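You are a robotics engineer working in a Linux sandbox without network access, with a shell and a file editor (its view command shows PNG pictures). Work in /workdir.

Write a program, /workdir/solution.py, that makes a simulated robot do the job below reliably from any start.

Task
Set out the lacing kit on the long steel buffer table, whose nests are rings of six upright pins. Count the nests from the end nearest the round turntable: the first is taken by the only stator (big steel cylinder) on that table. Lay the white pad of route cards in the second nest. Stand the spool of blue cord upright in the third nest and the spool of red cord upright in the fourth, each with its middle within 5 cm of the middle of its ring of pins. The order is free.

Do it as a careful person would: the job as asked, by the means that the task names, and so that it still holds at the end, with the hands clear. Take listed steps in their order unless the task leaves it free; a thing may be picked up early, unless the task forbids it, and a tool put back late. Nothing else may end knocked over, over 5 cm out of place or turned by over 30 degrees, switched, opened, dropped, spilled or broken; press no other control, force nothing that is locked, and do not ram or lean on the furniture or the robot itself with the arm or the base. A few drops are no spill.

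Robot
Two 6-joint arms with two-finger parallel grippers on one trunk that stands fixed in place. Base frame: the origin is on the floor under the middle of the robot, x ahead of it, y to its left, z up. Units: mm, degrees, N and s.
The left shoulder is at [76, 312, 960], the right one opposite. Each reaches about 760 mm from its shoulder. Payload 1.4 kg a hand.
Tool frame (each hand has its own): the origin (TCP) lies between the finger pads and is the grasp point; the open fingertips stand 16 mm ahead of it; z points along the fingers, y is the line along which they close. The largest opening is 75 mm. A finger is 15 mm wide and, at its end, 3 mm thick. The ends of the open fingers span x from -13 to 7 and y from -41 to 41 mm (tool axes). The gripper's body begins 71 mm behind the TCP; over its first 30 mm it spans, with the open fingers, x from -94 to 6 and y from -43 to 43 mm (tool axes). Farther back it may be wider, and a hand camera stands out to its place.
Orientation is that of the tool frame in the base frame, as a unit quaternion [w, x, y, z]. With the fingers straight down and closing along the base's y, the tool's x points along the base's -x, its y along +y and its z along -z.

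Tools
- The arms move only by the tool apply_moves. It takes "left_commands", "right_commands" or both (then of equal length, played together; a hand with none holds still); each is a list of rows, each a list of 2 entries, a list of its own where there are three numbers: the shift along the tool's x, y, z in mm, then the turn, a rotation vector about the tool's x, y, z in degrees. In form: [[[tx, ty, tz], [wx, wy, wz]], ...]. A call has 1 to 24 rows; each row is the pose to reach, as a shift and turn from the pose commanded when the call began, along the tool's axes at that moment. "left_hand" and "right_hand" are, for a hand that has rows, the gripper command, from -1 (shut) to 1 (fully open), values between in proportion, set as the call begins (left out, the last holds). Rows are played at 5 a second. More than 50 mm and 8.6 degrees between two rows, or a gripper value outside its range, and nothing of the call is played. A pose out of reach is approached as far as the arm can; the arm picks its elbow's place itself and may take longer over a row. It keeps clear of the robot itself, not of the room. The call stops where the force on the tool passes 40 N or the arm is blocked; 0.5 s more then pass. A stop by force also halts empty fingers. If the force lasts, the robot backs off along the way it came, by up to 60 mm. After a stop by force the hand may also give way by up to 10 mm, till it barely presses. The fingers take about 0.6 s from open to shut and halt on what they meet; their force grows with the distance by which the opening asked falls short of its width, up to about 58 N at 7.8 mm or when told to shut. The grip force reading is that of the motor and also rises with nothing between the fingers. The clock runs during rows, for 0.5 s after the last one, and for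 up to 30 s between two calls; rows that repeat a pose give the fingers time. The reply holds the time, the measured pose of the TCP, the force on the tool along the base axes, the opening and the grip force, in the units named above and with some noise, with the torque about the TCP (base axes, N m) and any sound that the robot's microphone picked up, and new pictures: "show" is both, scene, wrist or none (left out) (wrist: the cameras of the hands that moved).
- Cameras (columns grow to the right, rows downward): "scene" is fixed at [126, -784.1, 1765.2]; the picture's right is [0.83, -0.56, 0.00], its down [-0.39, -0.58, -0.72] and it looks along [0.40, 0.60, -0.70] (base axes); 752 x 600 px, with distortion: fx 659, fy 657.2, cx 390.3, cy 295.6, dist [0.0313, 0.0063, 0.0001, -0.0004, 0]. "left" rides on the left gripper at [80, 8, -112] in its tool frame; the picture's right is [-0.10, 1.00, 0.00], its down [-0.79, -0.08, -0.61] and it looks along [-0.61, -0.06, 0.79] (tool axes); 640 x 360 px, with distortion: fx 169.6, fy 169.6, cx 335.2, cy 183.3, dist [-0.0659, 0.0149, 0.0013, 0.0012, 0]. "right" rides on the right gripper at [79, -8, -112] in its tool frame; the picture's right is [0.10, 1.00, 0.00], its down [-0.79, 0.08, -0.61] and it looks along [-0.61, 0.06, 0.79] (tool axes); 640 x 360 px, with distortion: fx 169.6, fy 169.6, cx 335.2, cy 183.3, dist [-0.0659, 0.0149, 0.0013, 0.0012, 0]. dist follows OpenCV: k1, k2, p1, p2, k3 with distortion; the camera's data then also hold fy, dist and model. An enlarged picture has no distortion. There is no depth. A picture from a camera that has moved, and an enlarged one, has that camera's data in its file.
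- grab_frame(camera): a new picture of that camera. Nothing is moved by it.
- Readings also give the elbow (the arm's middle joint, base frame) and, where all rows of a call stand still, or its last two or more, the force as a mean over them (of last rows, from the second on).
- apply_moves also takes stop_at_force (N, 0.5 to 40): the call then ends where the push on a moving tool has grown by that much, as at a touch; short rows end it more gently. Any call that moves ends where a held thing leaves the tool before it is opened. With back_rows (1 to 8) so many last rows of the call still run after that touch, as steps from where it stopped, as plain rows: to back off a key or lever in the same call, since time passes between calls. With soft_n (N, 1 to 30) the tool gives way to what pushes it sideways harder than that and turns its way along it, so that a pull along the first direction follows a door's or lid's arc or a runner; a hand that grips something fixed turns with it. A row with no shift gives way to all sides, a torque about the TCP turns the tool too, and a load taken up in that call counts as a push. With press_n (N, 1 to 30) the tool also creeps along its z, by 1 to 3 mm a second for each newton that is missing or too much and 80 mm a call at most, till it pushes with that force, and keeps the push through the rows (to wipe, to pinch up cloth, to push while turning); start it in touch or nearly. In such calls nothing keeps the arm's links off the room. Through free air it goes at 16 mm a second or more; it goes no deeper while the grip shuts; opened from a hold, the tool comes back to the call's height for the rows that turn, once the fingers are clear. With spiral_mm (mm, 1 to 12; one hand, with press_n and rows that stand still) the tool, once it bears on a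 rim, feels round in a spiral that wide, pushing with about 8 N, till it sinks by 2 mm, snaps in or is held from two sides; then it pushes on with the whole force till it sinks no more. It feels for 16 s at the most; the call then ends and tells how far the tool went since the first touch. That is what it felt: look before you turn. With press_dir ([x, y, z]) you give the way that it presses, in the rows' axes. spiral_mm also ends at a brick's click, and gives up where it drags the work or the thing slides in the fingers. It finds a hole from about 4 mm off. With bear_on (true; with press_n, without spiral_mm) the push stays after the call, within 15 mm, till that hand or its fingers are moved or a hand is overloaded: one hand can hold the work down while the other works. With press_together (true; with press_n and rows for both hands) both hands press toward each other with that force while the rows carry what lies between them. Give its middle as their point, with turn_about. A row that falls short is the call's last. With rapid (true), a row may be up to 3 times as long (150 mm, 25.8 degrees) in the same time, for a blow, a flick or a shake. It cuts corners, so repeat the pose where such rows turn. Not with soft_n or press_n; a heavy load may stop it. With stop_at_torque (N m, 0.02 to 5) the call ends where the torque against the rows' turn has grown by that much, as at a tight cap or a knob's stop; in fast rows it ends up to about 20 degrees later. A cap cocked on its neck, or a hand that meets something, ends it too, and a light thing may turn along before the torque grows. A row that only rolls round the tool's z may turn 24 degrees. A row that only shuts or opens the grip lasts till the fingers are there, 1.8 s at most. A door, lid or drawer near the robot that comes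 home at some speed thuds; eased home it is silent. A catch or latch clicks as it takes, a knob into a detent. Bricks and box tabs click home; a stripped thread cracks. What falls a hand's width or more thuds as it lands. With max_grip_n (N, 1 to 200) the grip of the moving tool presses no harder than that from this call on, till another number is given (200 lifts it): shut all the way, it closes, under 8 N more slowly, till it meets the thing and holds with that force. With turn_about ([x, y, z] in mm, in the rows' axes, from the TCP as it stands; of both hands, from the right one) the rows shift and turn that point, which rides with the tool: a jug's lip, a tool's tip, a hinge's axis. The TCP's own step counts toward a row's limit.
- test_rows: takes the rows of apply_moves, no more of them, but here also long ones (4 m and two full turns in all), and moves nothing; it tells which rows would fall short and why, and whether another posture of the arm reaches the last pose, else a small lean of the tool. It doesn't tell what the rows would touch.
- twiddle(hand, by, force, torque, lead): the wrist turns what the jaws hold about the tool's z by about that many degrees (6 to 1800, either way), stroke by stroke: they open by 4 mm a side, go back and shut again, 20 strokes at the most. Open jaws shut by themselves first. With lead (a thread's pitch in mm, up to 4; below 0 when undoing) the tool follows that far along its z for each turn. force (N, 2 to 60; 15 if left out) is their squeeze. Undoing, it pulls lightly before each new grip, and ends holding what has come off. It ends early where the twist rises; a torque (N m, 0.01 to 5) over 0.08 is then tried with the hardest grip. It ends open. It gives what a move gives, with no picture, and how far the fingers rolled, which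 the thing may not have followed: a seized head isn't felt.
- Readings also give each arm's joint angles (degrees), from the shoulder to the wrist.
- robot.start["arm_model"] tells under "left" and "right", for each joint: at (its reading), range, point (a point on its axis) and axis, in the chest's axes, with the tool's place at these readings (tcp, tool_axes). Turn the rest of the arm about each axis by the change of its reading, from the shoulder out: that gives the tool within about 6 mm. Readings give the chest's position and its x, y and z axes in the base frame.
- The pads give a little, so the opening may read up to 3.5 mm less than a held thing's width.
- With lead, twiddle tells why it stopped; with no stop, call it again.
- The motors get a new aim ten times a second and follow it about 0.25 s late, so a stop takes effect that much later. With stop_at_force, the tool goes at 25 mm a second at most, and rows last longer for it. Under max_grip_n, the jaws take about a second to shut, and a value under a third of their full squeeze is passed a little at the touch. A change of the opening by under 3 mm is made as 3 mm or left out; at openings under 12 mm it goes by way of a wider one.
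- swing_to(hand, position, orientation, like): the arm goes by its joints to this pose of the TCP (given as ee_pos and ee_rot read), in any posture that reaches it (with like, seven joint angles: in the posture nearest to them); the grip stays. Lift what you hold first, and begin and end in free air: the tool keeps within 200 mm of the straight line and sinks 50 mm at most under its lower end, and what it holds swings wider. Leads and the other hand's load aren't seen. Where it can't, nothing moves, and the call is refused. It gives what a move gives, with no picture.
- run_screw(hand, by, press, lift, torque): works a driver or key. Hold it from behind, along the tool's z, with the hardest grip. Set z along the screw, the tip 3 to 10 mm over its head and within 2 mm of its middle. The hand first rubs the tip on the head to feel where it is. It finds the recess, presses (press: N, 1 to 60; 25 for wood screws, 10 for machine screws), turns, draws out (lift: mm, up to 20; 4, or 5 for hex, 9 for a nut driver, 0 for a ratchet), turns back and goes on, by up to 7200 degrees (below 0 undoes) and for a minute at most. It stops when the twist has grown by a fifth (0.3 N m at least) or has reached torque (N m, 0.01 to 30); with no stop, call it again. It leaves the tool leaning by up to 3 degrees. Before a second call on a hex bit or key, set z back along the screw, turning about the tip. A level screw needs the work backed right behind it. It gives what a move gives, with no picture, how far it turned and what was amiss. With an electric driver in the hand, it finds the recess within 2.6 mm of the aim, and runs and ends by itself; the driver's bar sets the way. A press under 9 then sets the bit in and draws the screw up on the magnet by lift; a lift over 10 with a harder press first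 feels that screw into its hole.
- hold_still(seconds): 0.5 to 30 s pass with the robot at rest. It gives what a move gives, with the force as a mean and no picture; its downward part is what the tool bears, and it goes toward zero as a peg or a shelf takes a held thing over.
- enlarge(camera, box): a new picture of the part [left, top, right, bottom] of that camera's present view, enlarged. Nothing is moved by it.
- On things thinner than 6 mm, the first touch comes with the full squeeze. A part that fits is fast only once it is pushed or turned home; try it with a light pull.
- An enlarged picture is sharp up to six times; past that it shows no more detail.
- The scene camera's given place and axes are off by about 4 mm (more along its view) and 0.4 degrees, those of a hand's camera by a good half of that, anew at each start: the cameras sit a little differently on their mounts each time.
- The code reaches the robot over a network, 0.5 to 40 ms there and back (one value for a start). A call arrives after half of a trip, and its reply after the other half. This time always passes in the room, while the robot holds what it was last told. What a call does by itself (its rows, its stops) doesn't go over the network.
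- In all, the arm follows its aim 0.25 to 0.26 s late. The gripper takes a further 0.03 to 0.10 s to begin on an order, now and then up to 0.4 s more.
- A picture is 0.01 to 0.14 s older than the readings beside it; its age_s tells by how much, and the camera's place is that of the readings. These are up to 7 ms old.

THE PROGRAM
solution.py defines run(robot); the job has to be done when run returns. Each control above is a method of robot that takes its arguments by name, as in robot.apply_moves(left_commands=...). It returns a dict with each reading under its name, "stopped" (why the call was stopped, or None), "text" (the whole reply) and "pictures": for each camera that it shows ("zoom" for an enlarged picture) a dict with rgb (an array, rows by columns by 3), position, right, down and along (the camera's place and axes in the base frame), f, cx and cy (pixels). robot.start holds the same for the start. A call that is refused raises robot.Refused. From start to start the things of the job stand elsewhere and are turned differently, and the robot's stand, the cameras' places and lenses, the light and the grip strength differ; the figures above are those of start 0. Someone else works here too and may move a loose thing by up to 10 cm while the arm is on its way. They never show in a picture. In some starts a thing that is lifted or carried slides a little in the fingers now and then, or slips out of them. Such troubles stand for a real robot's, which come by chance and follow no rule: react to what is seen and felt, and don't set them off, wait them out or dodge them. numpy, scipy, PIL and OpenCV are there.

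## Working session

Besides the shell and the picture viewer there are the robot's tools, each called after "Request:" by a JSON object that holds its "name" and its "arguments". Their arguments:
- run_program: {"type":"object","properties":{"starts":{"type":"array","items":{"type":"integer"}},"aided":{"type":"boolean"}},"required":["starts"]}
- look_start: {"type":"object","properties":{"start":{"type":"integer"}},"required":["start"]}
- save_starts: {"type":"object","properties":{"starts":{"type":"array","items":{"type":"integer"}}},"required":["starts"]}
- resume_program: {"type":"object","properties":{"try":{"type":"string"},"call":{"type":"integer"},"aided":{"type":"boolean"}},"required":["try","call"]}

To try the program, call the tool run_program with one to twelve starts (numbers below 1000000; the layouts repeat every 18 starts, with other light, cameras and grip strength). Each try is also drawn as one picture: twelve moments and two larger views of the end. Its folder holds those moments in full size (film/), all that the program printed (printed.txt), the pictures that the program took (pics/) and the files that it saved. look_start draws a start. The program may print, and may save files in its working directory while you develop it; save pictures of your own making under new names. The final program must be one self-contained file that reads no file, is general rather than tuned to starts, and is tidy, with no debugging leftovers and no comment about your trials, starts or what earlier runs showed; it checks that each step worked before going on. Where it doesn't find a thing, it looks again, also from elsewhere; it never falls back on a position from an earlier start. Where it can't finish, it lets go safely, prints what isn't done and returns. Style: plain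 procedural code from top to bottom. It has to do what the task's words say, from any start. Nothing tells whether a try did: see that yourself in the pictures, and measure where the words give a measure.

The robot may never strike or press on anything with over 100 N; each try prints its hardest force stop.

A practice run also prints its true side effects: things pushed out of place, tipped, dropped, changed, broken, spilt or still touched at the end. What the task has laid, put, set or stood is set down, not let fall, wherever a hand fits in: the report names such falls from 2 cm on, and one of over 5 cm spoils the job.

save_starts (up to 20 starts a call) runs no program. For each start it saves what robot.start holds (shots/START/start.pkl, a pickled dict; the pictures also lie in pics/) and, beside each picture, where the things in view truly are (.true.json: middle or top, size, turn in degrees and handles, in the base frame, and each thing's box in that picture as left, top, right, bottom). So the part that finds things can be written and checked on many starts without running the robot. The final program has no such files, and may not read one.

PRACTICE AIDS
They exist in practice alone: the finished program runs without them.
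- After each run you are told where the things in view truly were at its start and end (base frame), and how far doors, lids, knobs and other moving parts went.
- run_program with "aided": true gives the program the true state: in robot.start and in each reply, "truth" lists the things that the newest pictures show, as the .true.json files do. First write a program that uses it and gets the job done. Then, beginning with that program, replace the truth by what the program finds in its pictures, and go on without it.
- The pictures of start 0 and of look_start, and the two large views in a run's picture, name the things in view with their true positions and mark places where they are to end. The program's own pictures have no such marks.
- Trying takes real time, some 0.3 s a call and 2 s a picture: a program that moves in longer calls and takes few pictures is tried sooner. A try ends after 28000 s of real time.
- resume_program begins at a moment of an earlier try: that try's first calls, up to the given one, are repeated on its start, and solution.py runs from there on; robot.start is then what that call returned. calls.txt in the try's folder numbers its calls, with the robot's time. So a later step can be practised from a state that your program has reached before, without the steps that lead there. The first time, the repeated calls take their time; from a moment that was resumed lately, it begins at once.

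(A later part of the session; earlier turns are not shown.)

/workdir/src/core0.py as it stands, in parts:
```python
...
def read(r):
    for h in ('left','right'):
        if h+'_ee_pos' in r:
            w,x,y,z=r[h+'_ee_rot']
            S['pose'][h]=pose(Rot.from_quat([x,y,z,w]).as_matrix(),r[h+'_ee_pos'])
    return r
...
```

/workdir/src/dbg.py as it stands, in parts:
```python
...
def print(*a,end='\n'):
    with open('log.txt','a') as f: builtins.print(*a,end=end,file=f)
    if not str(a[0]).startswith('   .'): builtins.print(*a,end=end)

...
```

Request:
{"name": "run_program", "arguments": {"starts": [119,120,121,122,123,124,125,126,127,128,129,130]}}

```text
start 119: the program ran to its end; ended at 236 s after 111 calls; force stops 0; side effects: none; picture: runs/051_start119/film.png
truly, at the start (base frame, mm): lacing cord spool middle [502.0, -248.0, 1039.0], turned -117.0 degrees; buffer table fourth nest top [482.0, -500.0, 1000.0], turned 90.0 degrees; lacing cord spool middle [542.0, 108.0, 1039.0], turned 87.0 degrees; buffer table third nest top [482.0, -195.0, 1000.0], turned 90.0 degrees; pad of route cards middle [480.0, 350.0, 1210.0], turned 90.0 degrees; buffer table second nest top [482.0, 110.0, 1000.0], turned 90.0 degrees; stator middle [482.0, 415.0, 1152.0], turned 78.0 degrees; lacing cord spool middle [426.0, -805.0, 1039.0], turned 90.0 degrees
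truly, at the end (base frame, mm): lacing cord spool middle [485.0, -502.0, 1039.0], turned -175.0 degrees; buffer table fourth nest top [482.0, -500.0, 1000.0], turned 90.0 degrees; lacing cord spool middle [489.0, -195.0, 1039.0], turned 41.0 degrees; buffer table third nest top [482.0, -195.0, 1000.0], turned 90.0 degrees; pad of route cards middle [492.0, 98.0, 1005.0], turned 41.0 degrees; buffer table second nest top [482.0, 110.0, 1000.0], turned 90.0 degrees; stator middle [482.0, 415.0, 1152.0], turned 78.0 degrees; lacing cord spool middle [426.0, -805.0, 1039.0], turned 90.0 degrees
The right hand takes the red spool from [ 504. -246.] to [ 484. -499.]
The left hand takes the blue spool from [544. 110.] to [463.  91.]
The right hand takes the blue spool from [470.  87.] to [ 484. -194.]
The left hand takes the pad from [ 481.  351. 1210.]
The red spool is in nest 4
The blue spool is in nest 3
The pad is in nest 2

start 120: the program ran to its end; ended at 230 s after 110 calls; force stops 0; side effects: none; picture: runs/051_start120/film.png
truly, at the start (base frame, mm): lacing cord spool middle [527.0, -126.0, 1039.0], turned -2.0 degrees; buffer table fourth nest top [532.0, -500.0, 1000.0], turned 90.0 degrees; lacing cord spool middle [547.0, 134.0, 1039.0], turned -3.0 degrees; buffer table third nest top [532.0, -195.0, 1000.0], turned 90.0 degrees; pad of route cards middle [530.0, 350.0, 1210.0], turned 90.0 degrees; buffer table second nest top [532.0, 110.0, 1000.0], turned 90.0 degrees; stator middle [532.0, 415.0, 1152.0], turned 78.0 degrees; lacing cord spool middle [532.0, -707.0, 1039.0], turned 90.0 degrees
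truly, at the end (base frame, mm): lacing cord spool middle [536.0, -504.0, 1039.0], turned -16.0 degrees; buffer table fourth nest top [532.0, -500.0, 1000.0], turned 90.0 degrees; lacing cord spool middle [536.0, -197.0, 1039.0], turned -42.0 degrees; buffer table third nest top [532.0, -195.0, 1000.0], turned 90.0 degrees; pad of route cards middle [536.0, 111.0, 1005.0], turned 42.0 degrees; buffer table second nest top [532.0, 110.0, 1000.0], turned 90.0 degrees; stator middle [532.0, 415.0, 1152.0], turned 78.0 degrees; lacing cord spool middle [532.0, -707.0, 1039.0], turned 90.0 degrees
The right hand takes the red spool from [ 531. -118.] to [ 537. -492.]
The left hand takes the blue spool from [552. 142.] to [497.  90.]
The right hand takes the blue spool from [499.  91.] to [ 537. -187.]
The left hand takes the pad from [ 534.  358. 1210.]
The red spool is in nest 4
The blue spool is in nest 3
The pad is in nest 2

start 121: the program ran to its end; ended at 269 s after 140 calls; force stops 0; side effects: none; picture: runs/051_start121/film.png
truly, at the start (base frame, mm): lacing cord spool middle [701.0, -153.0, 1039.0], turned -65.0 degrees; buffer table fourth nest top [632.0, -500.0, 1000.0], turned 90.0 degrees; lacing cord spool middle [640.0, 84.0, 1039.0], turned -68.0 degrees; buffer table third nest top [632.0, -195.0, 1000.0], turned 90.0 degrees; pad of route cards middle [630.0, 350.0, 1210.0], turned 90.0 degrees; buffer table second nest top [632.0, 110.0, 1000.0], turned 90.0 degrees; stator middle [632.0, 415.0, 1152.0], turned 78.0 degrees
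truly, at the end (base frame, mm): lacing cord spool middle [614.0, -501.0, 1039.0], turned -57.0 degrees; buffer table fourth nest top [632.0, -500.0, 1000.0], turned 90.0 degrees; lacing cord spool middle [641.0, -193.0, 1039.0], turned -36.0 degrees; buffer table third nest top [632.0, -195.0, 1000.0], turned 90.0 degrees; pad of route cards middle [629.0, 116.0, 1005.0], turned 29.0 degrees; buffer table second nest top [632.0, 110.0, 1000.0], turned 90.0 degrees; stator middle [632.0, 415.0, 1152.0], turned 78.0 degrees
The right hand takes the red spool from [ 710. -148.] to [ 617. -495.]
The right arm stopped: stopped in row 1 (right hand): the held thing left the tool; the commanded pose is now the measured one
The red spool has slipped out of the right hand
The right hand takes the red spool from [ 709. -141.] to [ 617. -495.]
The left hand takes the blue spool from [651.  89.] to [602.  89.]
The right hand takes the blue spool from [600.  85.] to [ 642. -190.]
The left hand takes the pad from [ 640.  354. 1210.]
The red spool is in nest 4
The blue spool is in nest 3
The pad is in nest 2

start 122: the program ran to its end; ended at 194 s after 85 calls; force stops 0; side effects: none; picture: runs/051_start122/film.png
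truly, at the start (base frame, mm): lacing cord spool middle [526.0, -194.0, 1039.0], turned -4.0 degrees; buffer table fourth nest top [532.0, -500.0, 1000.0], turned 90.0 degrees; lacing cord spool middle [630.0, 89.0, 1039.0], turned -169.0 degrees; buffer table third nest top [532.0, -195.0, 1000.0], turned 90.0 degrees; pad of route cards middle [530.0, 350.0, 1210.0], turned 90.0 degrees; buffer table second nest top [532.0, 110.0, 1000.0], turned 90.0 degrees; stator middle [532.0, 415.0, 1152.0], turned 78.0 degrees
truly, at the end (base frame, mm): lacing cord spool middle [537.0, -501.0, 1039.0], turned -37.0 degrees; buffer table fourth nest top [532.0, -500.0, 1000.0], turned 90.0 degrees; lacing cord spool middle [516.0, -192.0, 1039.0], turned 144.0 degrees; buffer table third nest top [532.0, -195.0, 1000.0], turned 90.0 degrees; pad of route cards middle [532.0, 94.0, 1005.0], turned 28.0 degrees; buffer table second nest top [532.0, 110.0, 1000.0], turned 90.0 degrees; stator middle [532.0, 415.0, 1152.0], turned 78.0 degrees; lacing cord spool middle [532.0, -748.0, 1039.0], turned 90.0 degrees
The right hand takes the red spool from [ 513. -208.] to [ 518. -514.]
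The right hand takes the blue spool from [617.  76.] to [ 496. -208.]
The left hand takes the pad from [ 522.  339. 1210.]
The red spool is in nest 4
The blue spool is in nest 3
The pad is in nest 2

start 123: the program ran to its end; ended at 194 s after 92 calls; force stops 0; side effects: none; picture: runs/051_start123/film.png
truly, at the start (base frame, mm): lacing cord spool middle [499.0, -251.0, 1039.0], turned -169.0 degrees; buffer table fourth nest top [482.0, -550.0, 1000.0], turned 90.0 degrees; lacing cord spool middle [443.0, 75.0, 1039.0], turned -44.0 degrees; buffer table third nest top [482.0, -245.0, 1000.0], turned 90.0 degrees; pad of route cards middle [480.0, 300.0, 1210.0], turned 90.0 degrees; buffer table second nest top [482.0, 60.0, 1000.0], turned 90.0 degrees; stator middle [482.0, 365.0, 1152.0], turned 78.0 degrees; lacing cord spool middle [482.0, -815.0, 1039.0], turned 90.0 degrees; short-lead varnished stator middle [8.0, 817.0, 948.0], turned -84.0 degrees
truly, at the end (base frame, mm): lacing cord spool middle [486.0, -553.0, 1039.0], turned 167.0 degrees; buffer table fourth nest top [482.0, -550.0, 1000.0], turned 90.0 degrees; lacing cord spool middle [492.0, -245.0, 1039.0], turned -63.0 degrees; buffer table third nest top [482.0, -245.0, 1000.0], turned 90.0 degrees; pad of route cards middle [496.0, 44.0, 1005.0], turned 41.0 degrees; buffer table second nest top [482.0, 60.0, 1000.0], turned 90.0 degrees; stator middle [482.0, 365.0, 1152.0], turned 78.0 degrees; lacing cord spool middle [482.0, -815.0, 1039.0], turned 90.0 degrees
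The right hand takes the red spool from [ 496. -248.] to [ 477. -547.]
The red spool isn't where it was
The right hand takes the red spool from [ 472. -153.] to [ 477. -547.]
The right hand takes the blue spool from [441.  79.] to [ 479. -242.]
The left hand takes the pad from [ 480.  304. 1209.]
The red spool is in nest 4
The blue spool is in nest 3
The pad is in nest 2

start 124: the program ran to its end; ended at 176 s after 79 calls; force stops 0; side effects: none; picture: runs/051_start124/film.png
truly, at the start (base frame, mm): lacing cord spool middle [473.0, -68.0, 1039.0], turned 104.0 degrees; buffer table fourth nest top [532.0, -400.0, 1000.0], turned 90.0 degrees; lacing cord spool middle [590.0, 223.0, 1039.0], turned 110.0 degrees; buffer table third nest top [532.0, -95.0, 1000.0], turned 90.0 degrees; pad of route cards middle [530.0, 450.0, 1210.0], turned 90.0 degrees; buffer table second nest top [532.0, 210.0, 1000.0], turned 90.0 degrees; stator middle [532.0, 515.0, 1152.0], turned 78.0 degrees
truly, at the end (base frame, mm): lacing cord spool middle [534.0, -402.0, 1039.0], turned 50.0 degrees; lacing cord spool middle [533.0, -97.0, 1039.0], turned 87.0 degrees; buffer table third nest top [532.0, -95.0, 1000.0], turned 90.0 degrees; pad of route cards middle [539.0, 210.0, 1005.0], turned 44.0 degrees; buffer table second nest top [532.0, 210.0, 1000.0], turned 90.0 degrees; stator middle [532.0, 515.0, 1152.0], turned 78.0 degrees; lacing cord spool middle [532.0, -748.0, 1039.0], turned 90.0 degrees
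The right hand takes the red spool from [467. -73.] to [ 529. -404.]
The left hand takes the blue spool from [582. 220.] to [527. -99.]
The left hand takes the pad from [ 520.  445. 1209.]
The red spool is in nest 4
The blue spool is in nest 3
The pad is in nest 2

start 125: the program ran to its end; ended at 183 s after 87 calls; force stops 0; side effects: none; picture: runs/051_start125/film.png
truly, at the start (base frame, mm): lacing cord spool middle [564.0, -130.0, 1039.0], turned -143.0 degrees; buffer table fourth nest top [532.0, -500.0, 1000.0], turned 90.0 degrees; lacing cord spool middle [559.0, 55.0, 1039.0], turned 105.0 degrees; buffer table third nest top [532.0, -195.0, 1000.0], turned 90.0 degrees; pad of route cards middle [530.0, 350.0, 1210.0], turned 90.0 degrees; buffer table second nest top [532.0, 110.0, 1000.0], turned 90.0 degrees; stator middle [532.0, 415.0, 1152.0], turned 78.0 degrees; short-lead varnished stator middle [58.0, 867.0, 948.0], turned -84.0 degrees
truly, at the end (base frame, mm): lacing cord spool middle [534.0, -503.0, 1039.0], turned 157.0 degrees; buffer table fourth nest top [532.0, -500.0, 1000.0], turned 90.0 degrees; lacing cord spool middle [538.0, -198.0, 1039.0], turned 51.0 degrees; buffer table third nest top [532.0, -195.0, 1000.0], turned 90.0 degrees; pad of route cards middle [535.0, 110.0, 1005.0], turned 40.0 degrees; buffer table second nest top [532.0, 110.0, 1000.0], turned 90.0 degrees; stator middle [532.0, 415.0, 1152.0], turned 78.0 degrees
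The right hand takes the red spool from [ 566. -134.] to [ 533. -504.]
The right hand takes the blue spool from [559.  53.] to [ 534. -199.]
The left hand takes the pad from [ 529.  347. 1210.]
The red spool is in nest 4
The blue spool is in nest 3
The pad is in nest 2

start 126: the program ran to its end; ended at 257 s after 125 calls; force stops 0; side effects: none; picture: runs/051_start126/film.png
truly, at the start (base frame, mm): lacing cord spool middle [545.0, -128.0, 1039.0], turned -82.0 degrees; buffer table fourth nest top [532.0, -500.0, 1000.0], turned 90.0 degrees; lacing cord spool middle [626.0, 90.0, 1039.0], turned 172.0 degrees; buffer table third nest top [532.0, -195.0, 1000.0], turned 90.0 degrees; pad of route cards middle [530.0, 350.0, 1210.0], turned 90.0 degrees; buffer table second nest top [532.0, 110.0, 1000.0], turned 90.0 degrees; stator middle [532.0, 415.0, 1152.0], turned 78.0 degrees
truly, at the end (base frame, mm): lacing cord spool middle [540.0, -507.0, 1039.0], turned -177.0 degrees; buffer table fourth nest top [532.0, -500.0, 1000.0], turned 90.0 degrees; lacing cord spool middle [537.0, -195.0, 1039.0], turned 147.0 degrees; buffer table third nest top [532.0, -195.0, 1000.0], turned 90.0 degrees; pad of route cards middle [536.0, 102.0, 1005.0], turned 34.0 degrees; buffer table second nest top [532.0, 110.0, 1000.0], turned 90.0 degrees; stator middle [532.0, 415.0, 1152.0], turned 78.0 degrees
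The right hand takes the red spool from [ 550. -125.] to [ 538. -497.]
The red spool isn't where it was
The right hand takes the red spool from [526. -54.] to [ 538. -497.]
The left hand takes the blue spool from [632.  94.] to [478. 130.]
The right hand takes the blue spool from [485. 127.] to [ 538. -192.]
The left hand takes the pad from [ 535.  354. 1210.]
The red spool is in nest 4
The blue spool is in nest 3
The pad is in nest 2

start 127: the program ran to its end; ended at 250 s after 118 calls; force stops 0; side effects: none; picture: runs/051_start127/film.png
truly, at the start (base frame, mm): lacing cord spool middle [510.0, -248.0, 1039.0], turned -72.0 degrees; buffer table fourth nest top [532.0, -500.0, 1000.0], turned 90.0 degrees; lacing cord spool middle [604.0, 123.0, 1039.0], turned -48.0 degrees; buffer table third nest top [532.0, -195.0, 1000.0], turned 90.0 degrees; pad of route cards middle [530.0, 350.0, 1210.0], turned 90.0 degrees; buffer table second nest top [532.0, 110.0, 1000.0], turned 90.0 degrees; stator middle [532.0, 415.0, 1152.0], turned 78.0 degrees
truly, at the end (base frame, mm): lacing cord spool middle [532.0, -503.0, 1039.0], turned -149.0 degrees; buffer table fourth nest top [532.0, -500.0, 1000.0], turned 90.0 degrees; lacing cord spool middle [541.0, -195.0, 1039.0], turned -50.0 degrees; buffer table third nest top [532.0, -195.0, 1000.0], turned 90.0 degrees; pad of route cards middle [539.0, 98.0, 1005.0], turned 42.0 degrees; buffer table second nest top [532.0, 110.0, 1000.0], turned 90.0 degrees; stator middle [532.0, 415.0, 1152.0], turned 78.0 degrees
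The right hand takes the red spool from [ 502. -240.] to [ 523. -492.]
The left hand takes the blue spool from [596. 131.] to [485.  89.]
The right hand takes the blue spool from [488.  87.] to [ 524. -187.]
The left hand takes the pad from [ 523.  357. 1209.]
The red spool is in nest 4
The blue spool is in nest 3
The pad is in nest 2

start 128: the program ran to its end; ended at 229 s after 109 calls; force stops 0; side effects: none; picture: runs/051_start128/film.png
truly, at the start (base frame, mm): lacing cord spool middle [534.0, -169.0, 1039.0], turned 105.0 degrees; buffer table fourth nest top [532.0, -500.0, 1000.0], turned 90.0 degrees; lacing cord spool middle [568.0, 101.0, 1039.0], turned -127.0 degrees; buffer table third nest top [532.0, -195.0, 1000.0], turned 90.0 degrees; pad of route cards middle [530.0, 350.0, 1210.0], turned 90.0 degrees; buffer table second nest top [532.0, 110.0, 1000.0], turned 90.0 degrees; stator middle [532.0, 415.0, 1152.0], turned 78.0 degrees; lacing cord spool middle [532.0, -709.0, 1039.0], turned 90.0 degrees
truly, at the end (base frame, mm): lacing cord spool middle [537.0, -502.0, 1039.0], turned 95.0 degrees; buffer table fourth nest top [532.0, -500.0, 1000.0], turned 90.0 degrees; lacing cord spool middle [536.0, -195.0, 1039.0], turned -169.0 degrees; buffer table third nest top [532.0, -195.0, 1000.0], turned 90.0 degrees; pad of route cards middle [539.0, 107.0, 1005.0], turned 39.0 degrees; buffer table second nest top [532.0, 110.0, 1000.0], turned 90.0 degrees; stator middle [532.0, 415.0, 1152.0], turned 78.0 degrees; lacing cord spool middle [532.0, -709.0, 1039.0], turned 90.0 degrees
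The right hand takes the red spool from [ 519. -178.] to [ 521. -509.]
The left hand takes the blue spool from [549.  92.] to [453. 116.]
The right hand takes the blue spool from [456. 114.] to [ 517. -204.]
The left hand takes the pad from [ 517.  340. 1210.]
The red spool is in nest 4
The blue spool is in nest 3
The pad is in nest 2

start 129: the program ran to its end; ended at 177 s after 83 calls; force stops 0; side effects: none; picture: runs/051_start129/film.png
truly, at the start (base frame, mm): lacing cord spool middle [544.0, -220.0, 1039.0], turned 93.0 degrees; buffer table fourth nest top [532.0, -500.0, 1000.0], turned 90.0 degrees; lacing cord spool middle [562.0, 81.0, 1039.0], turned 5.0 degrees; buffer table third nest top [532.0, -195.0, 1000.0], turned 90.0 degrees; pad of route cards middle [530.0, 350.0, 1210.0], turned 90.0 degrees; buffer table second nest top [532.0, 110.0, 1000.0], turned 90.0 degrees; stator middle [532.0, 415.0, 1152.0], turned 78.0 degrees
truly, at the end (base frame, mm): lacing cord spool middle [539.0, -503.0, 1039.0], turned 65.0 degrees; buffer table fourth nest top [532.0, -500.0, 1000.0], turned 90.0 degrees; lacing cord spool middle [538.0, -193.0, 1039.0], turned -18.0 degrees; buffer table third nest top [532.0, -195.0, 1000.0], turned 90.0 degrees; pad of route cards middle [538.0, 106.0, 1005.0], turned 42.0 degrees; buffer table second nest top [532.0, 110.0, 1000.0], turned 90.0 degrees; stator middle [532.0, 415.0, 1152.0], turned 78.0 degrees; lacing cord spool middle [532.0, -759.0, 1039.0], turned 90.0 degrees
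The right hand takes the red spool from [ 546. -223.] to [ 534. -503.]
The right hand takes the blue spool from [563.  77.] to [ 534. -198.]
The left hand takes the pad from [ 532.  347. 1210.]
The red spool is in nest 4
The blue spool is in nest 3
The pad is in nest 2

start 130: the program ran to its end; ended at 243 s after 117 calls; force stops 0; side effects: none; picture: runs/051_start130/film.png
truly, at the start (base frame, mm): lacing cord spool middle [598.0, -143.0, 1039.0], turned -17.0 degrees; buffer table fourth nest top [532.0, -500.0, 1000.0], turned 90.0 degrees; lacing cord spool middle [538.0, 117.0, 1039.0], turned -174.0 degrees; buffer table third nest top [532.0, -195.0, 1000.0], turned 90.0 degrees; pad of route cards middle [530.0, 350.0, 1210.0], turned 90.0 degrees; buffer table second nest top [532.0, 110.0, 1000.0], turned 90.0 degrees; stator middle [532.0, 415.0, 1152.0], turned 78.0 degrees; lacing cord spool middle [532.0, -714.0, 1039.0], turned 90.0 degrees
truly, at the end (base frame, mm): lacing cord spool middle [538.0, -502.0, 1039.0], turned -38.0 degrees; buffer table fourth nest top [532.0, -500.0, 1000.0], turned 90.0 degrees; lacing cord spool middle [533.0, -196.0, 1039.0], turned 120.0 degrees; buffer table third nest top [532.0, -195.0, 1000.0], turned 90.0 degrees; pad of route cards middle [539.0, 94.0, 1005.0], turned 33.0 degrees; buffer table second nest top [532.0, 110.0, 1000.0], turned 90.0 degrees; stator middle [532.0, 415.0, 1152.0], turned 78.0 degrees; lacing cord spool middle [532.0, -714.0, 1039.0], turned 90.0 degrees
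The right hand takes the red spool from [ 605. -143.] to [ 539. -501.]
The left hand takes the blue spool from [542. 116.] to [477. 132.]
The right hand takes the blue spool from [479. 129.] to [ 538. -196.]
The blue spool isn't where it was
The right hand takes the blue spool from [496.  51.] to [ 538. -196.]
The left hand takes the pad from [ 532.  353. 1209.]
The red spool is in nest 4
The blue spool is in nest 3
The pad is in nest 2
```

```bash
cd /workdir && md5sum solution.py && wc -l solution.py && python3 -c "import ast;ast.parse(open('solution.py').read());print('parses')" && grep -nE "open\(|pickle|truth|imwrite|np\.save|DEBUG" solution.py; ls runs | tail -14; cat runs/051_start121/printed.txt | head -60
```

```text
0d6d76ca35b236fdb9da72621d59709a  solution.py
1567 solution.py
parses
050_start117
050_start118
051_start119
051_start120
051_start121
051_start122
051_start123
051_start124
051_start125
051_start126
051_start127
051_start128
051_start129
051_start130
The right hand takes the red spool from [ 710. -148.] to [ 617. -495.]
The right arm stopped: stopped in row 1 (right hand): the held thing left the tool; the commanded pose is now the measured one
The red spool has slipped out of the right hand
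The right hand takes the red spool from [ 709. -141.] to [ 617. -495.]
The left hand takes the blue spool from [651.  89.] to [602.  89.]
The right hand takes the blue spool from [600.  85.] to [ 642. -190.]
The left hand takes the pad from [ 640.  354. 1210.]
The red spool is in nest 4
The blue spool is in nest 3
The pad is in nest 2
```

View /workdir/runs/051_start121/film.png

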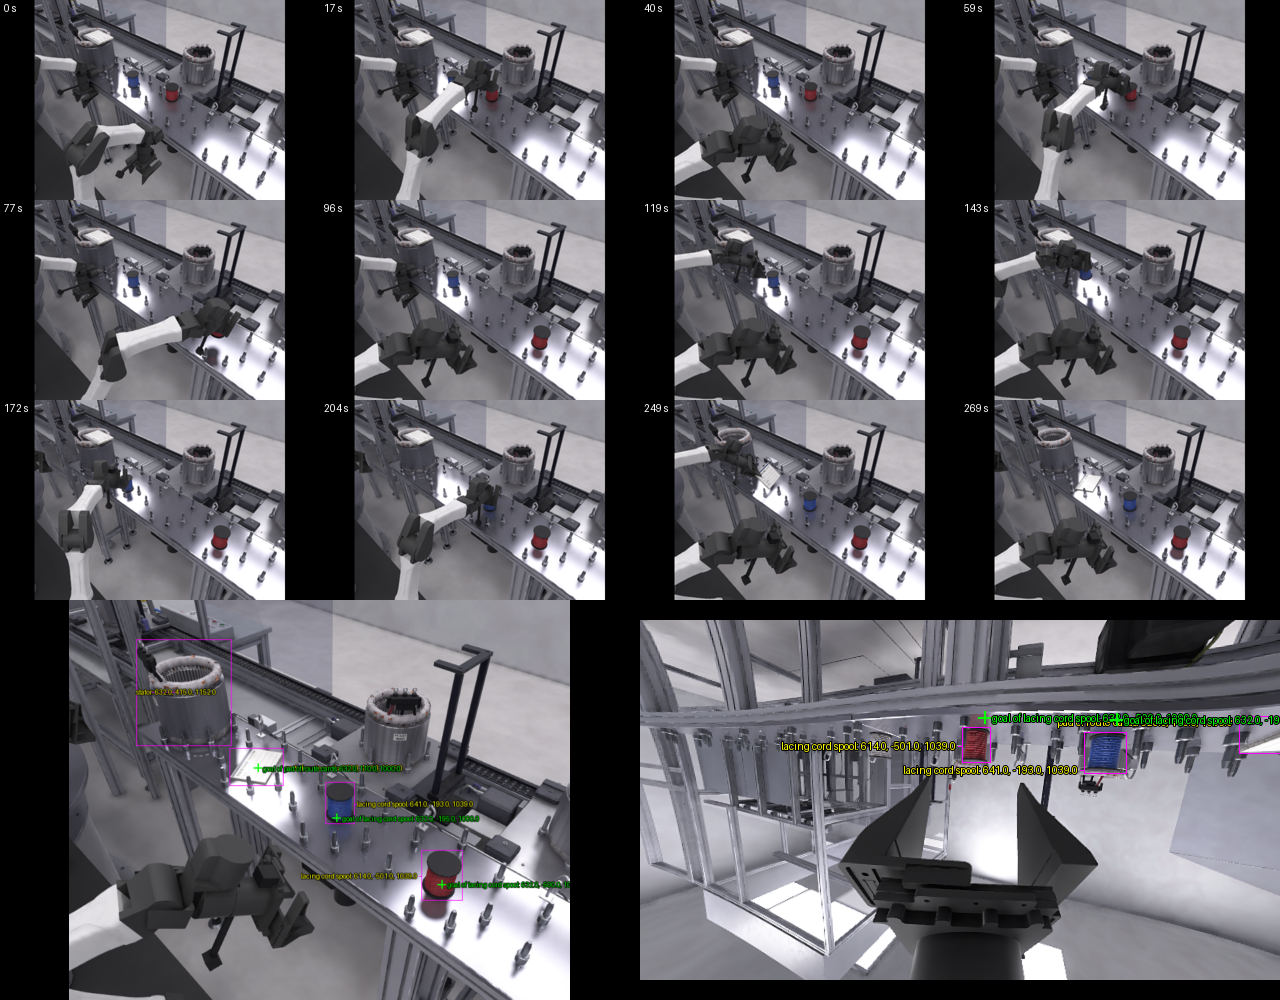

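Request:
{"name": "run_program", "arguments": {"starts": [131,132,133,134,135,136,137,138,139,140,141,142], "aided": false}}

```text
start 131: the program ran to its end; ended at 185 s after 90 calls; force stops 0; side effects: none; picture: runs/052_start131/film.png
truly, at the start (base frame, mm): lacing cord spool middle [482.0, -224.0, 1039.0], turned -110.0 degrees; buffer table fourth nest top [532.0, -500.0, 1000.0], turned 90.0 degrees; lacing cord spool middle [480.0, 93.0, 1039.0], turned -116.0 degrees; buffer table third nest top [532.0, -195.0, 1000.0], turned 90.0 degrees; pad of route cards middle [530.0, 350.0, 1210.0], turned 90.0 degrees; buffer table second nest top [532.0, 110.0, 1000.0], turned 90.0 degrees; stator middle [532.0, 415.0, 1152.0], turned 78.0 degrees; lacing cord spool middle [532.0, -714.0, 1039.0], turned 90.0 degrees
truly, at the end (base frame, mm): lacing cord spool middle [537.0, -502.0, 1039.0], turned -173.0 degrees; buffer table fourth nest top [532.0, -500.0, 1000.0], turned 90.0 degrees; lacing cord spool middle [536.0, -198.0, 1039.0], turned -171.0 degrees; buffer table third nest top [532.0, -195.0, 1000.0], turned 90.0 degrees; pad of route cards middle [537.0, 107.0, 1005.0], turned 42.0 degrees; buffer table second nest top [532.0, 110.0, 1000.0], turned 90.0 degrees; stator middle [532.0, 415.0, 1152.0], turned 78.0 degrees; lacing cord spool middle [532.0, -714.0, 1039.0], turned 90.0 degrees
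The right hand takes the red spool from [ 489. -224.] to [ 540. -500.]
The red spool isn't where it was
The right hand takes the red spool from [ 558. -243.] to [ 540. -500.]
The right hand takes the blue spool from [485.  94.] to [ 539. -195.]
The left hand takes the pad from [ 534.  350. 1209.]
The red spool is in nest 4
The blue spool is in nest 3
The pad is in nest 2

start 132: the program ran to its end; ended at 236 s after 113 calls; force stops 0; side effects: none; picture: runs/052_start132/film.png
truly, at the start (base frame, mm): lacing cord spool middle [584.0, -192.0, 1039.0], turned 120.0 degrees; buffer table fourth nest top [532.0, -500.0, 1000.0], turned 90.0 degrees; lacing cord spool middle [566.0, 138.0, 1039.0], turned 176.0 degrees; buffer table third nest top [532.0, -195.0, 1000.0], turned 90.0 degrees; pad of route cards middle [530.0, 350.0, 1210.0], turned 90.0 degrees; buffer table second nest top [532.0, 110.0, 1000.0], turned 90.0 degrees; stator middle [532.0, 415.0, 1152.0], turned 78.0 degrees; lacing cord spool middle [532.0, -695.0, 1039.0], turned 90.0 degrees
truly, at the end (base frame, mm): lacing cord spool middle [540.0, -502.0, 1039.0], turned 114.0 degrees; buffer table fourth nest top [532.0, -500.0, 1000.0], turned 90.0 degrees; lacing cord spool middle [534.0, -194.0, 1039.0], turned 108.0 degrees; buffer table third nest top [532.0, -195.0, 1000.0], turned 90.0 degrees; pad of route cards middle [536.0, 110.0, 1005.0], turned 26.0 degrees; buffer table second nest top [532.0, 110.0, 1000.0], turned 90.0 degrees; stator middle [532.0, 415.0, 1152.0], turned 78.0 degrees; lacing cord spool middle [532.0, -695.0, 1039.0], turned 90.0 degrees
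The right hand takes the red spool from [ 580. -192.] to [ 527. -500.]
The left hand takes the blue spool from [564. 138.] to [469. 129.]
The right hand takes the blue spool from [475. 126.] to [ 528. -195.]
The left hand takes the pad from [ 527.  352. 1210.]
The red spool is in nest 4
The blue spool is in nest 3
The pad is in nest 2

start 133: the program ran to its end; ended at 232 s after 107 calls; force stops 0; side effects: none; picture: runs/052_start133/film.png
truly, at the start (base frame, mm): lacing cord spool middle [577.0, -162.0, 1039.0], turned 8.0 degrees; buffer table fourth nest top [532.0, -500.0, 1000.0], turned 90.0 degrees; lacing cord spool middle [501.0, 51.0, 1039.0], turned 50.0 degrees; pad of route cards middle [530.0, 350.0, 1210.0], turned 90.0 degrees; buffer table second nest top [532.0, 110.0, 1000.0], turned 90.0 degrees; stator middle [532.0, 415.0, 1152.0], turned 78.0 degrees
truly, at the end (base frame, mm): lacing cord spool middle [541.0, -504.0, 1039.0], turned -52.0 degrees; buffer table fourth nest top [532.0, -500.0, 1000.0], turned 90.0 degrees; lacing cord spool middle [538.0, -195.0, 1039.0], turned -36.0 degrees; buffer table third nest top [532.0, -195.0, 1000.0], turned 90.0 degrees; pad of route cards middle [541.0, 97.0, 1005.0], turned 41.0 degrees; buffer table second nest top [532.0, 110.0, 1000.0], turned 90.0 degrees; stator middle [532.0, 415.0, 1152.0], turned 78.0 degrees; lacing cord spool middle [532.0, -769.0, 1039.0], turned 90.0 degrees
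The right hand takes the red spool from [ 572. -164.] to [ 528. -502.]
The right arm stopped: stopped in row 9 (right hand): the held thing left the tool; the commanded pose is now the measured one
The red spool has slipped out of the right hand
The right hand takes the red spool from [ 570. -193.] to [ 528. -502.]
The right hand takes the blue spool from [498.  50.] to [ 528. -197.]
The left hand takes the pad from [ 527.  349. 1209.]
The red spool is in nest 4
The blue spool is in nest 3
The pad is in nest 2

start 134: the program ran to its end; ended at 221 s after 103 calls; force stops 0; side effects: none; picture: runs/052_start134/film.png
truly, at the start (base frame, mm): lacing cord spool middle [458.0, -220.0, 1039.0], turned -23.0 degrees; buffer table fourth nest top [532.0, -500.0, 1000.0], turned 90.0 degrees; lacing cord spool middle [563.0, 92.0, 1039.0], turned 127.0 degrees; buffer table third nest top [532.0, -195.0, 1000.0], turned 90.0 degrees; pad of route cards middle [530.0, 350.0, 1210.0], turned 90.0 degrees; buffer table second nest top [532.0, 110.0, 1000.0], turned 90.0 degrees; stator middle [532.0, 415.0, 1152.0], turned 78.0 degrees
truly, at the end (base frame, mm): lacing cord spool middle [534.0, -500.0, 1039.0], turned -64.0 degrees; buffer table fourth nest top [532.0, -500.0, 1000.0], turned 90.0 degrees; lacing cord spool middle [537.0, -196.0, 1039.0], turned 86.0 degrees; buffer table third nest top [532.0, -195.0, 1000.0], turned 90.0 degrees; pad of route cards middle [545.0, 101.0, 1005.0], turned 38.0 degrees; buffer table second nest top [532.0, 110.0, 1000.0], turned 90.0 degrees; stator middle [532.0, 415.0, 1152.0], turned 78.0 degrees
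The right hand takes the red spool from [ 460. -219.] to [ 533. -500.]
The left hand takes the blue spool from [564.  93.] to [473. 130.]
The right hand takes the blue spool from [477. 128.] to [ 533. -195.]
The left hand takes the pad from [ 528.  348. 1210.]
The red spool is in nest 4
The blue spool is in nest 3
The pad is in nest 2

start 135: the program ran to its end; ended at 186 s after 89 calls; force stops 0; side effects: none; picture: runs/052_start135/film.png
truly, at the start (base frame, mm): lacing cord spool middle [520.0, -224.0, 1039.0], turned -77.0 degrees; buffer table fourth nest top [482.0, -500.0, 1000.0], turned 90.0 degrees; lacing cord spool middle [447.0, 135.0, 1039.0], turned -30.0 degrees; buffer table third nest top [482.0, -195.0, 1000.0], turned 90.0 degrees; pad of route cards middle [480.0, 350.0, 1210.0], turned 90.0 degrees; buffer table second nest top [482.0, 110.0, 1000.0], turned 90.0 degrees; stator middle [482.0, 415.0, 1152.0], turned 78.0 degrees
truly, at the end (base frame, mm): lacing cord spool middle [487.0, -503.0, 1039.0], turned -99.0 degrees; buffer table fourth nest top [482.0, -500.0, 1000.0], turned 90.0 degrees; lacing cord spool middle [488.0, -195.0, 1039.0], turned -51.0 degrees; buffer table third nest top [482.0, -195.0, 1000.0], turned 90.0 degrees; pad of route cards middle [491.0, 102.0, 1005.0], turned 43.0 degrees; buffer table second nest top [482.0, 110.0, 1000.0], turned 90.0 degrees; stator middle [482.0, 415.0, 1152.0], turned 78.0 degrees; lacing cord spool middle [540.0, -805.0, 1039.0], turned 90.0 degrees
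The right hand takes the red spool from [ 527. -217.] to [ 488. -493.]
The right hand takes the blue spool from [455. 143.] to [ 488. -188.]
The left hand takes the pad from [ 488.  357. 1210.]
The red spool is in nest 4
The blue spool is in nest 3
The pad is in nest 2

start 136: the program ran to its end; ended at 199 s after 90 calls; force stops 0; side effects: none; picture: runs/052_start136/film.png
truly, at the start (base frame, mm): lacing cord spool middle [529.0, -210.0, 1039.0], turned 149.0 degrees; buffer table fourth nest top [532.0, -500.0, 1000.0], turned 90.0 degrees; lacing cord spool middle [472.0, 158.0, 1039.0], turned -57.0 degrees; buffer table third nest top [532.0, -195.0, 1000.0], turned 90.0 degrees; pad of route cards middle [530.0, 350.0, 1210.0], turned 90.0 degrees; buffer table second nest top [532.0, 110.0, 1000.0], turned 90.0 degrees; stator middle [532.0, 415.0, 1152.0], turned 78.0 degrees
truly, at the end (base frame, mm): lacing cord spool middle [538.0, -503.0, 1039.0], turned 120.0 degrees; buffer table fourth nest top [532.0, -500.0, 1000.0], turned 90.0 degrees; lacing cord spool middle [539.0, -194.0, 1039.0], turned -90.0 degrees; buffer table third nest top [532.0, -195.0, 1000.0], turned 90.0 degrees; pad of route cards middle [542.0, 100.0, 1005.0], turned 38.0 degrees; buffer table second nest top [532.0, 110.0, 1000.0], turned 90.0 degrees; stator middle [532.0, 415.0, 1152.0], turned 78.0 degrees; lacing cord spool middle [532.0, -724.0, 1039.0], turned 90.0 degrees
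The right hand takes the red spool from [ 529. -208.] to [ 532. -499.]
The right hand takes the blue spool from [472. 158.] to [ 532. -194.]
The left hand takes the pad from [ 530.  349. 1210.]
The red spool is in nest 4
The blue spool is in nest 3
The pad is in nest 2

start 137: the program ran to its end; ended at 226 s after 107 calls; force stops 0; side effects: none; picture: runs/052_start137/film.png
truly, at the start (base frame, mm): lacing cord spool middle [502.0, -248.0, 1039.0], turned -117.0 degrees; buffer table fourth nest top [482.0, -500.0, 1000.0], turned 90.0 degrees; lacing cord spool middle [542.0, 108.0, 1039.0], turned 87.0 degrees; buffer table third nest top [482.0, -195.0, 1000.0], turned 90.0 degrees; pad of route cards middle [480.0, 350.0, 1210.0], turned 90.0 degrees; buffer table second nest top [482.0, 110.0, 1000.0], turned 90.0 degrees; stator middle [482.0, 415.0, 1152.0], turned 78.0 degrees; lacing cord spool middle [426.0, -805.0, 1039.0], turned 90.0 degrees
truly, at the end (base frame, mm): lacing cord spool middle [486.0, -501.0, 1039.0], turned -131.0 degrees; buffer table fourth nest top [482.0, -500.0, 1000.0], turned 90.0 degrees; lacing cord spool middle [487.0, -196.0, 1039.0], turned 44.0 degrees; buffer table third nest top [482.0, -195.0, 1000.0], turned 90.0 degrees; pad of route cards middle [495.0, 101.0, 1005.0], turned 42.0 degrees; buffer table second nest top [482.0, 110.0, 1000.0], turned 90.0 degrees; stator middle [482.0, 415.0, 1152.0], turned 78.0 degrees; lacing cord spool middle [426.0, -805.0, 1039.0], turned 90.0 degrees
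The right hand takes the red spool from [ 495. -246.] to [ 473. -498.]
The left hand takes the blue spool from [537. 110.] to [456.  87.]
The right hand takes the blue spool from [461.  84.] to [ 475. -193.]
The left hand takes the pad from [ 476.  353. 1209.]
The red spool is in nest 4
The blue spool is in nest 3
The pad is in nest 2

start 138: the program ran to its end; ended at 246 s after 118 calls; force stops 0; side effects: none; picture: runs/052_start138/film.png
truly, at the start (base frame, mm): lacing cord spool middle [527.0, -126.0, 1039.0], turned -2.0 degrees; buffer table fourth nest top [532.0, -500.0, 1000.0], turned 90.0 degrees; lacing cord spool middle [547.0, 134.0, 1039.0], turned -3.0 degrees; buffer table third nest top [532.0, -195.0, 1000.0], turned 90.0 degrees; pad of route cards middle [530.0, 350.0, 1210.0], turned 90.0 degrees; buffer table second nest top [532.0, 110.0, 1000.0], turned 90.0 degrees; stator middle [532.0, 415.0, 1152.0], turned 78.0 degrees; lacing cord spool middle [532.0, -707.0, 1039.0], turned 90.0 degrees
truly, at the end (base frame, mm): lacing cord spool middle [532.0, -502.0, 1039.0], turned -11.0 degrees; buffer table fourth nest top [532.0, -500.0, 1000.0], turned 90.0 degrees; lacing cord spool middle [537.0, -195.0, 1039.0], turned -32.0 degrees; buffer table third nest top [532.0, -195.0, 1000.0], turned 90.0 degrees; pad of route cards middle [544.0, 101.0, 1005.0], turned 40.0 degrees; buffer table second nest top [532.0, 110.0, 1000.0], turned 90.0 degrees; stator middle [532.0, 415.0, 1152.0], turned 78.0 degrees; lacing cord spool middle [532.0, -707.0, 1039.0], turned 90.0 degrees
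The right hand takes the red spool from [ 528. -128.] to [ 532. -503.]
The left hand takes the blue spool from [549. 131.] to [474. 128.]
The blue spool isn't where it was
The left hand takes the blue spool from [493. 157.] to [474. 128.]
The right hand takes the blue spool from [478. 127.] to [ 533. -198.]
The left hand takes the pad from [ 530.  347. 1209.]
The red spool is in nest 4
The blue spool is in nest 3
The pad is in nest 2

start 139: the program ran to its end; ended at 229 s after 116 calls; force stops 0; side effects: none; picture: runs/052_start139/film.png
truly, at the start (base frame, mm): lacing cord spool middle [701.0, -153.0, 1039.0], turned -65.0 degrees; buffer table fourth nest top [632.0, -500.0, 1000.0], turned 90.0 degrees; lacing cord spool middle [640.0, 84.0, 1039.0], turned -68.0 degrees; buffer table third nest top [632.0, -195.0, 1000.0], turned 90.0 degrees; pad of route cards middle [630.0, 350.0, 1210.0], turned 90.0 degrees; buffer table second nest top [632.0, 110.0, 1000.0], turned 90.0 degrees; stator middle [632.0, 415.0, 1152.0], turned 78.0 degrees
truly, at the end (base frame, mm): lacing cord spool middle [633.0, -500.0, 1039.0], turned -68.0 degrees; buffer table fourth nest top [632.0, -500.0, 1000.0], turned 90.0 degrees; lacing cord spool middle [647.0, -192.0, 1039.0], turned -55.0 degrees; buffer table third nest top [632.0, -195.0, 1000.0], turned 90.0 degrees; pad of route cards middle [633.0, 112.0, 1005.0], turned 43.0 degrees; buffer table second nest top [632.0, 110.0, 1000.0], turned 90.0 degrees; stator middle [632.0, 415.0, 1152.0], turned 78.0 degrees
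The right hand takes the red spool from [ 604. -132.] to [ 627. -500.]
The left hand takes the blue spool from [634.  84.] to [567. 130.]
The right hand takes the blue spool from [569. 130.] to [ 627. -195.]
The left hand takes the pad from [ 624.  349. 1209.]
The red spool is in nest 4
The blue spool is in nest 3
The pad is in nest 2

start 140: the program ran to its end; ended at 233 s after 105 calls; force stops 0; side effects: none; picture: runs/052_start140/film.png
truly, at the start (base frame, mm): lacing cord spool middle [526.0, -194.0, 1039.0], turned -4.0 degrees; buffer table fourth nest top [532.0, -500.0, 1000.0], turned 90.0 degrees; lacing cord spool middle [630.0, 89.0, 1039.0], turned -169.0 degrees; buffer table third nest top [532.0, -195.0, 1000.0], turned 90.0 degrees; pad of route cards middle [530.0, 350.0, 1210.0], turned 90.0 degrees; buffer table second nest top [532.0, 110.0, 1000.0], turned 90.0 degrees; stator middle [532.0, 415.0, 1152.0], turned 78.0 degrees
truly, at the end (base frame, mm): lacing cord spool middle [535.0, -503.0, 1039.0], turned -35.0 degrees; buffer table fourth nest top [532.0, -500.0, 1000.0], turned 90.0 degrees; lacing cord spool middle [536.0, -193.0, 1039.0], turned 158.0 degrees; buffer table third nest top [532.0, -195.0, 1000.0], turned 90.0 degrees; pad of route cards middle [536.0, 109.0, 1005.0], turned 30.0 degrees; buffer table second nest top [532.0, 110.0, 1000.0], turned 90.0 degrees; stator middle [532.0, 415.0, 1152.0], turned 78.0 degrees; lacing cord spool middle [532.0, -748.0, 1039.0], turned 90.0 degrees
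The right hand takes the red spool from [ 526. -198.] to [ 531. -504.]
The left hand takes the blue spool from [629.  86.] to [471. 130.]
The right hand takes the blue spool from [474. 128.] to [ 531. -199.]
The left hand takes the pad from [ 532.  348. 1210.]
The red spool is in nest 4
The blue spool is in nest 3
The pad is in nest 2

start 141: the program ran to its end; ended at 214 s after 102 calls; force stops 0; side effects: none; picture: runs/052_start141/film.png
truly, at the start (base frame, mm): lacing cord spool middle [499.0, -251.0, 1039.0], turned -169.0 degrees; buffer table fourth nest top [482.0, -550.0, 1000.0], turned 90.0 degrees; lacing cord spool middle [443.0, 75.0, 1039.0], turned -44.0 degrees; buffer table third nest top [482.0, -245.0, 1000.0], turned 90.0 degrees; pad of route cards middle [480.0, 300.0, 1210.0], turned 90.0 degrees; buffer table second nest top [482.0, 60.0, 1000.0], turned 90.0 degrees; stator middle [482.0, 365.0, 1152.0], turned 78.0 degrees; lacing cord spool middle [482.0, -815.0, 1039.0], turned 90.0 degrees; short-lead varnished stator middle [8.0, 817.0, 948.0], turned -84.0 degrees
truly, at the end (base frame, mm): lacing cord spool middle [487.0, -553.0, 1039.0], turned -169.0 degrees; buffer table fourth nest top [482.0, -550.0, 1000.0], turned 90.0 degrees; lacing cord spool middle [488.0, -245.0, 1039.0], turned -67.0 degrees; buffer table third nest top [482.0, -245.0, 1000.0], turned 90.0 degrees; pad of route cards middle [492.0, 49.0, 1005.0], turned 40.0 degrees; buffer table second nest top [482.0, 60.0, 1000.0], turned 90.0 degrees; stator middle [482.0, 365.0, 1152.0], turned 78.0 degrees; lacing cord spool middle [482.0, -815.0, 1039.0], turned 90.0 degrees; short-lead varnished stator middle [8.0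, 817.0, 948.0], turned -84.0 degrees
The right hand takes the red spool from [ 505. -239.] to [ 486. -539.]
The right hand takes the blue spool from [449.  86.] to [ 487. -234.]
The right arm stopped: stopped in row 8 (right hand): the held thing left the tool; the commanded pose is now the measured one
The blue spool has slipped out of the right hand
The right hand takes the blue spool from [461. 108.] to [ 487. -234.]
The left hand takes the pad from [ 486.  311. 1210.]
The red spool is in nest 4
The blue spool is in nest 3
The pad is in nest 2

start 142: the program ran to its end; ended at 197 s after 88 calls; force stops 0; side effects: none; picture: runs/052_start142/film.png
truly, at the start (base frame, mm): lacing cord spool middle [473.0, -68.0, 1039.0], turned 104.0 degrees; buffer table fourth nest top [532.0, -400.0, 1000.0], turned 90.0 degrees; lacing cord spool middle [590.0, 223.0, 1039.0], turned 110.0 degrees; buffer table third nest top [532.0, -95.0, 1000.0], turned 90.0 degrees; pad of route cards middle [530.0, 450.0, 1210.0], turned 90.0 degrees; buffer table second nest top [532.0, 210.0, 1000.0], turned 90.0 degrees; stator middle [532.0, 515.0, 1152.0], turned 78.0 degrees
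truly, at the end (base frame, mm): lacing cord spool middle [535.0, -399.0, 1039.0], turned 51.0 degrees; lacing cord spool middle [532.0, -99.0, 1039.0], turned 96.0 degrees; buffer table third nest top [532.0, -95.0, 1000.0], turned 90.0 degrees; pad of route cards middle [542.0, 206.0, 1005.0], turned 45.0 degrees; buffer table second nest top [532.0, 210.0, 1000.0], turned 90.0 degrees; stator middle [532.0, 515.0, 1152.0], turned 78.0 degrees; lacing cord spool middle [532.0, -748.0, 1039.0], turned 90.0 degrees
The right hand takes the red spool from [466. -70.] to [ 523. -402.]
The left hand takes the blue spool from [583. 221.] to [524. -97.]
The left hand takes the pad from [ 522.  446. 1210.]
The red spool is in nest 4
The blue spool is in nest 3
The pad is in nest 2
```

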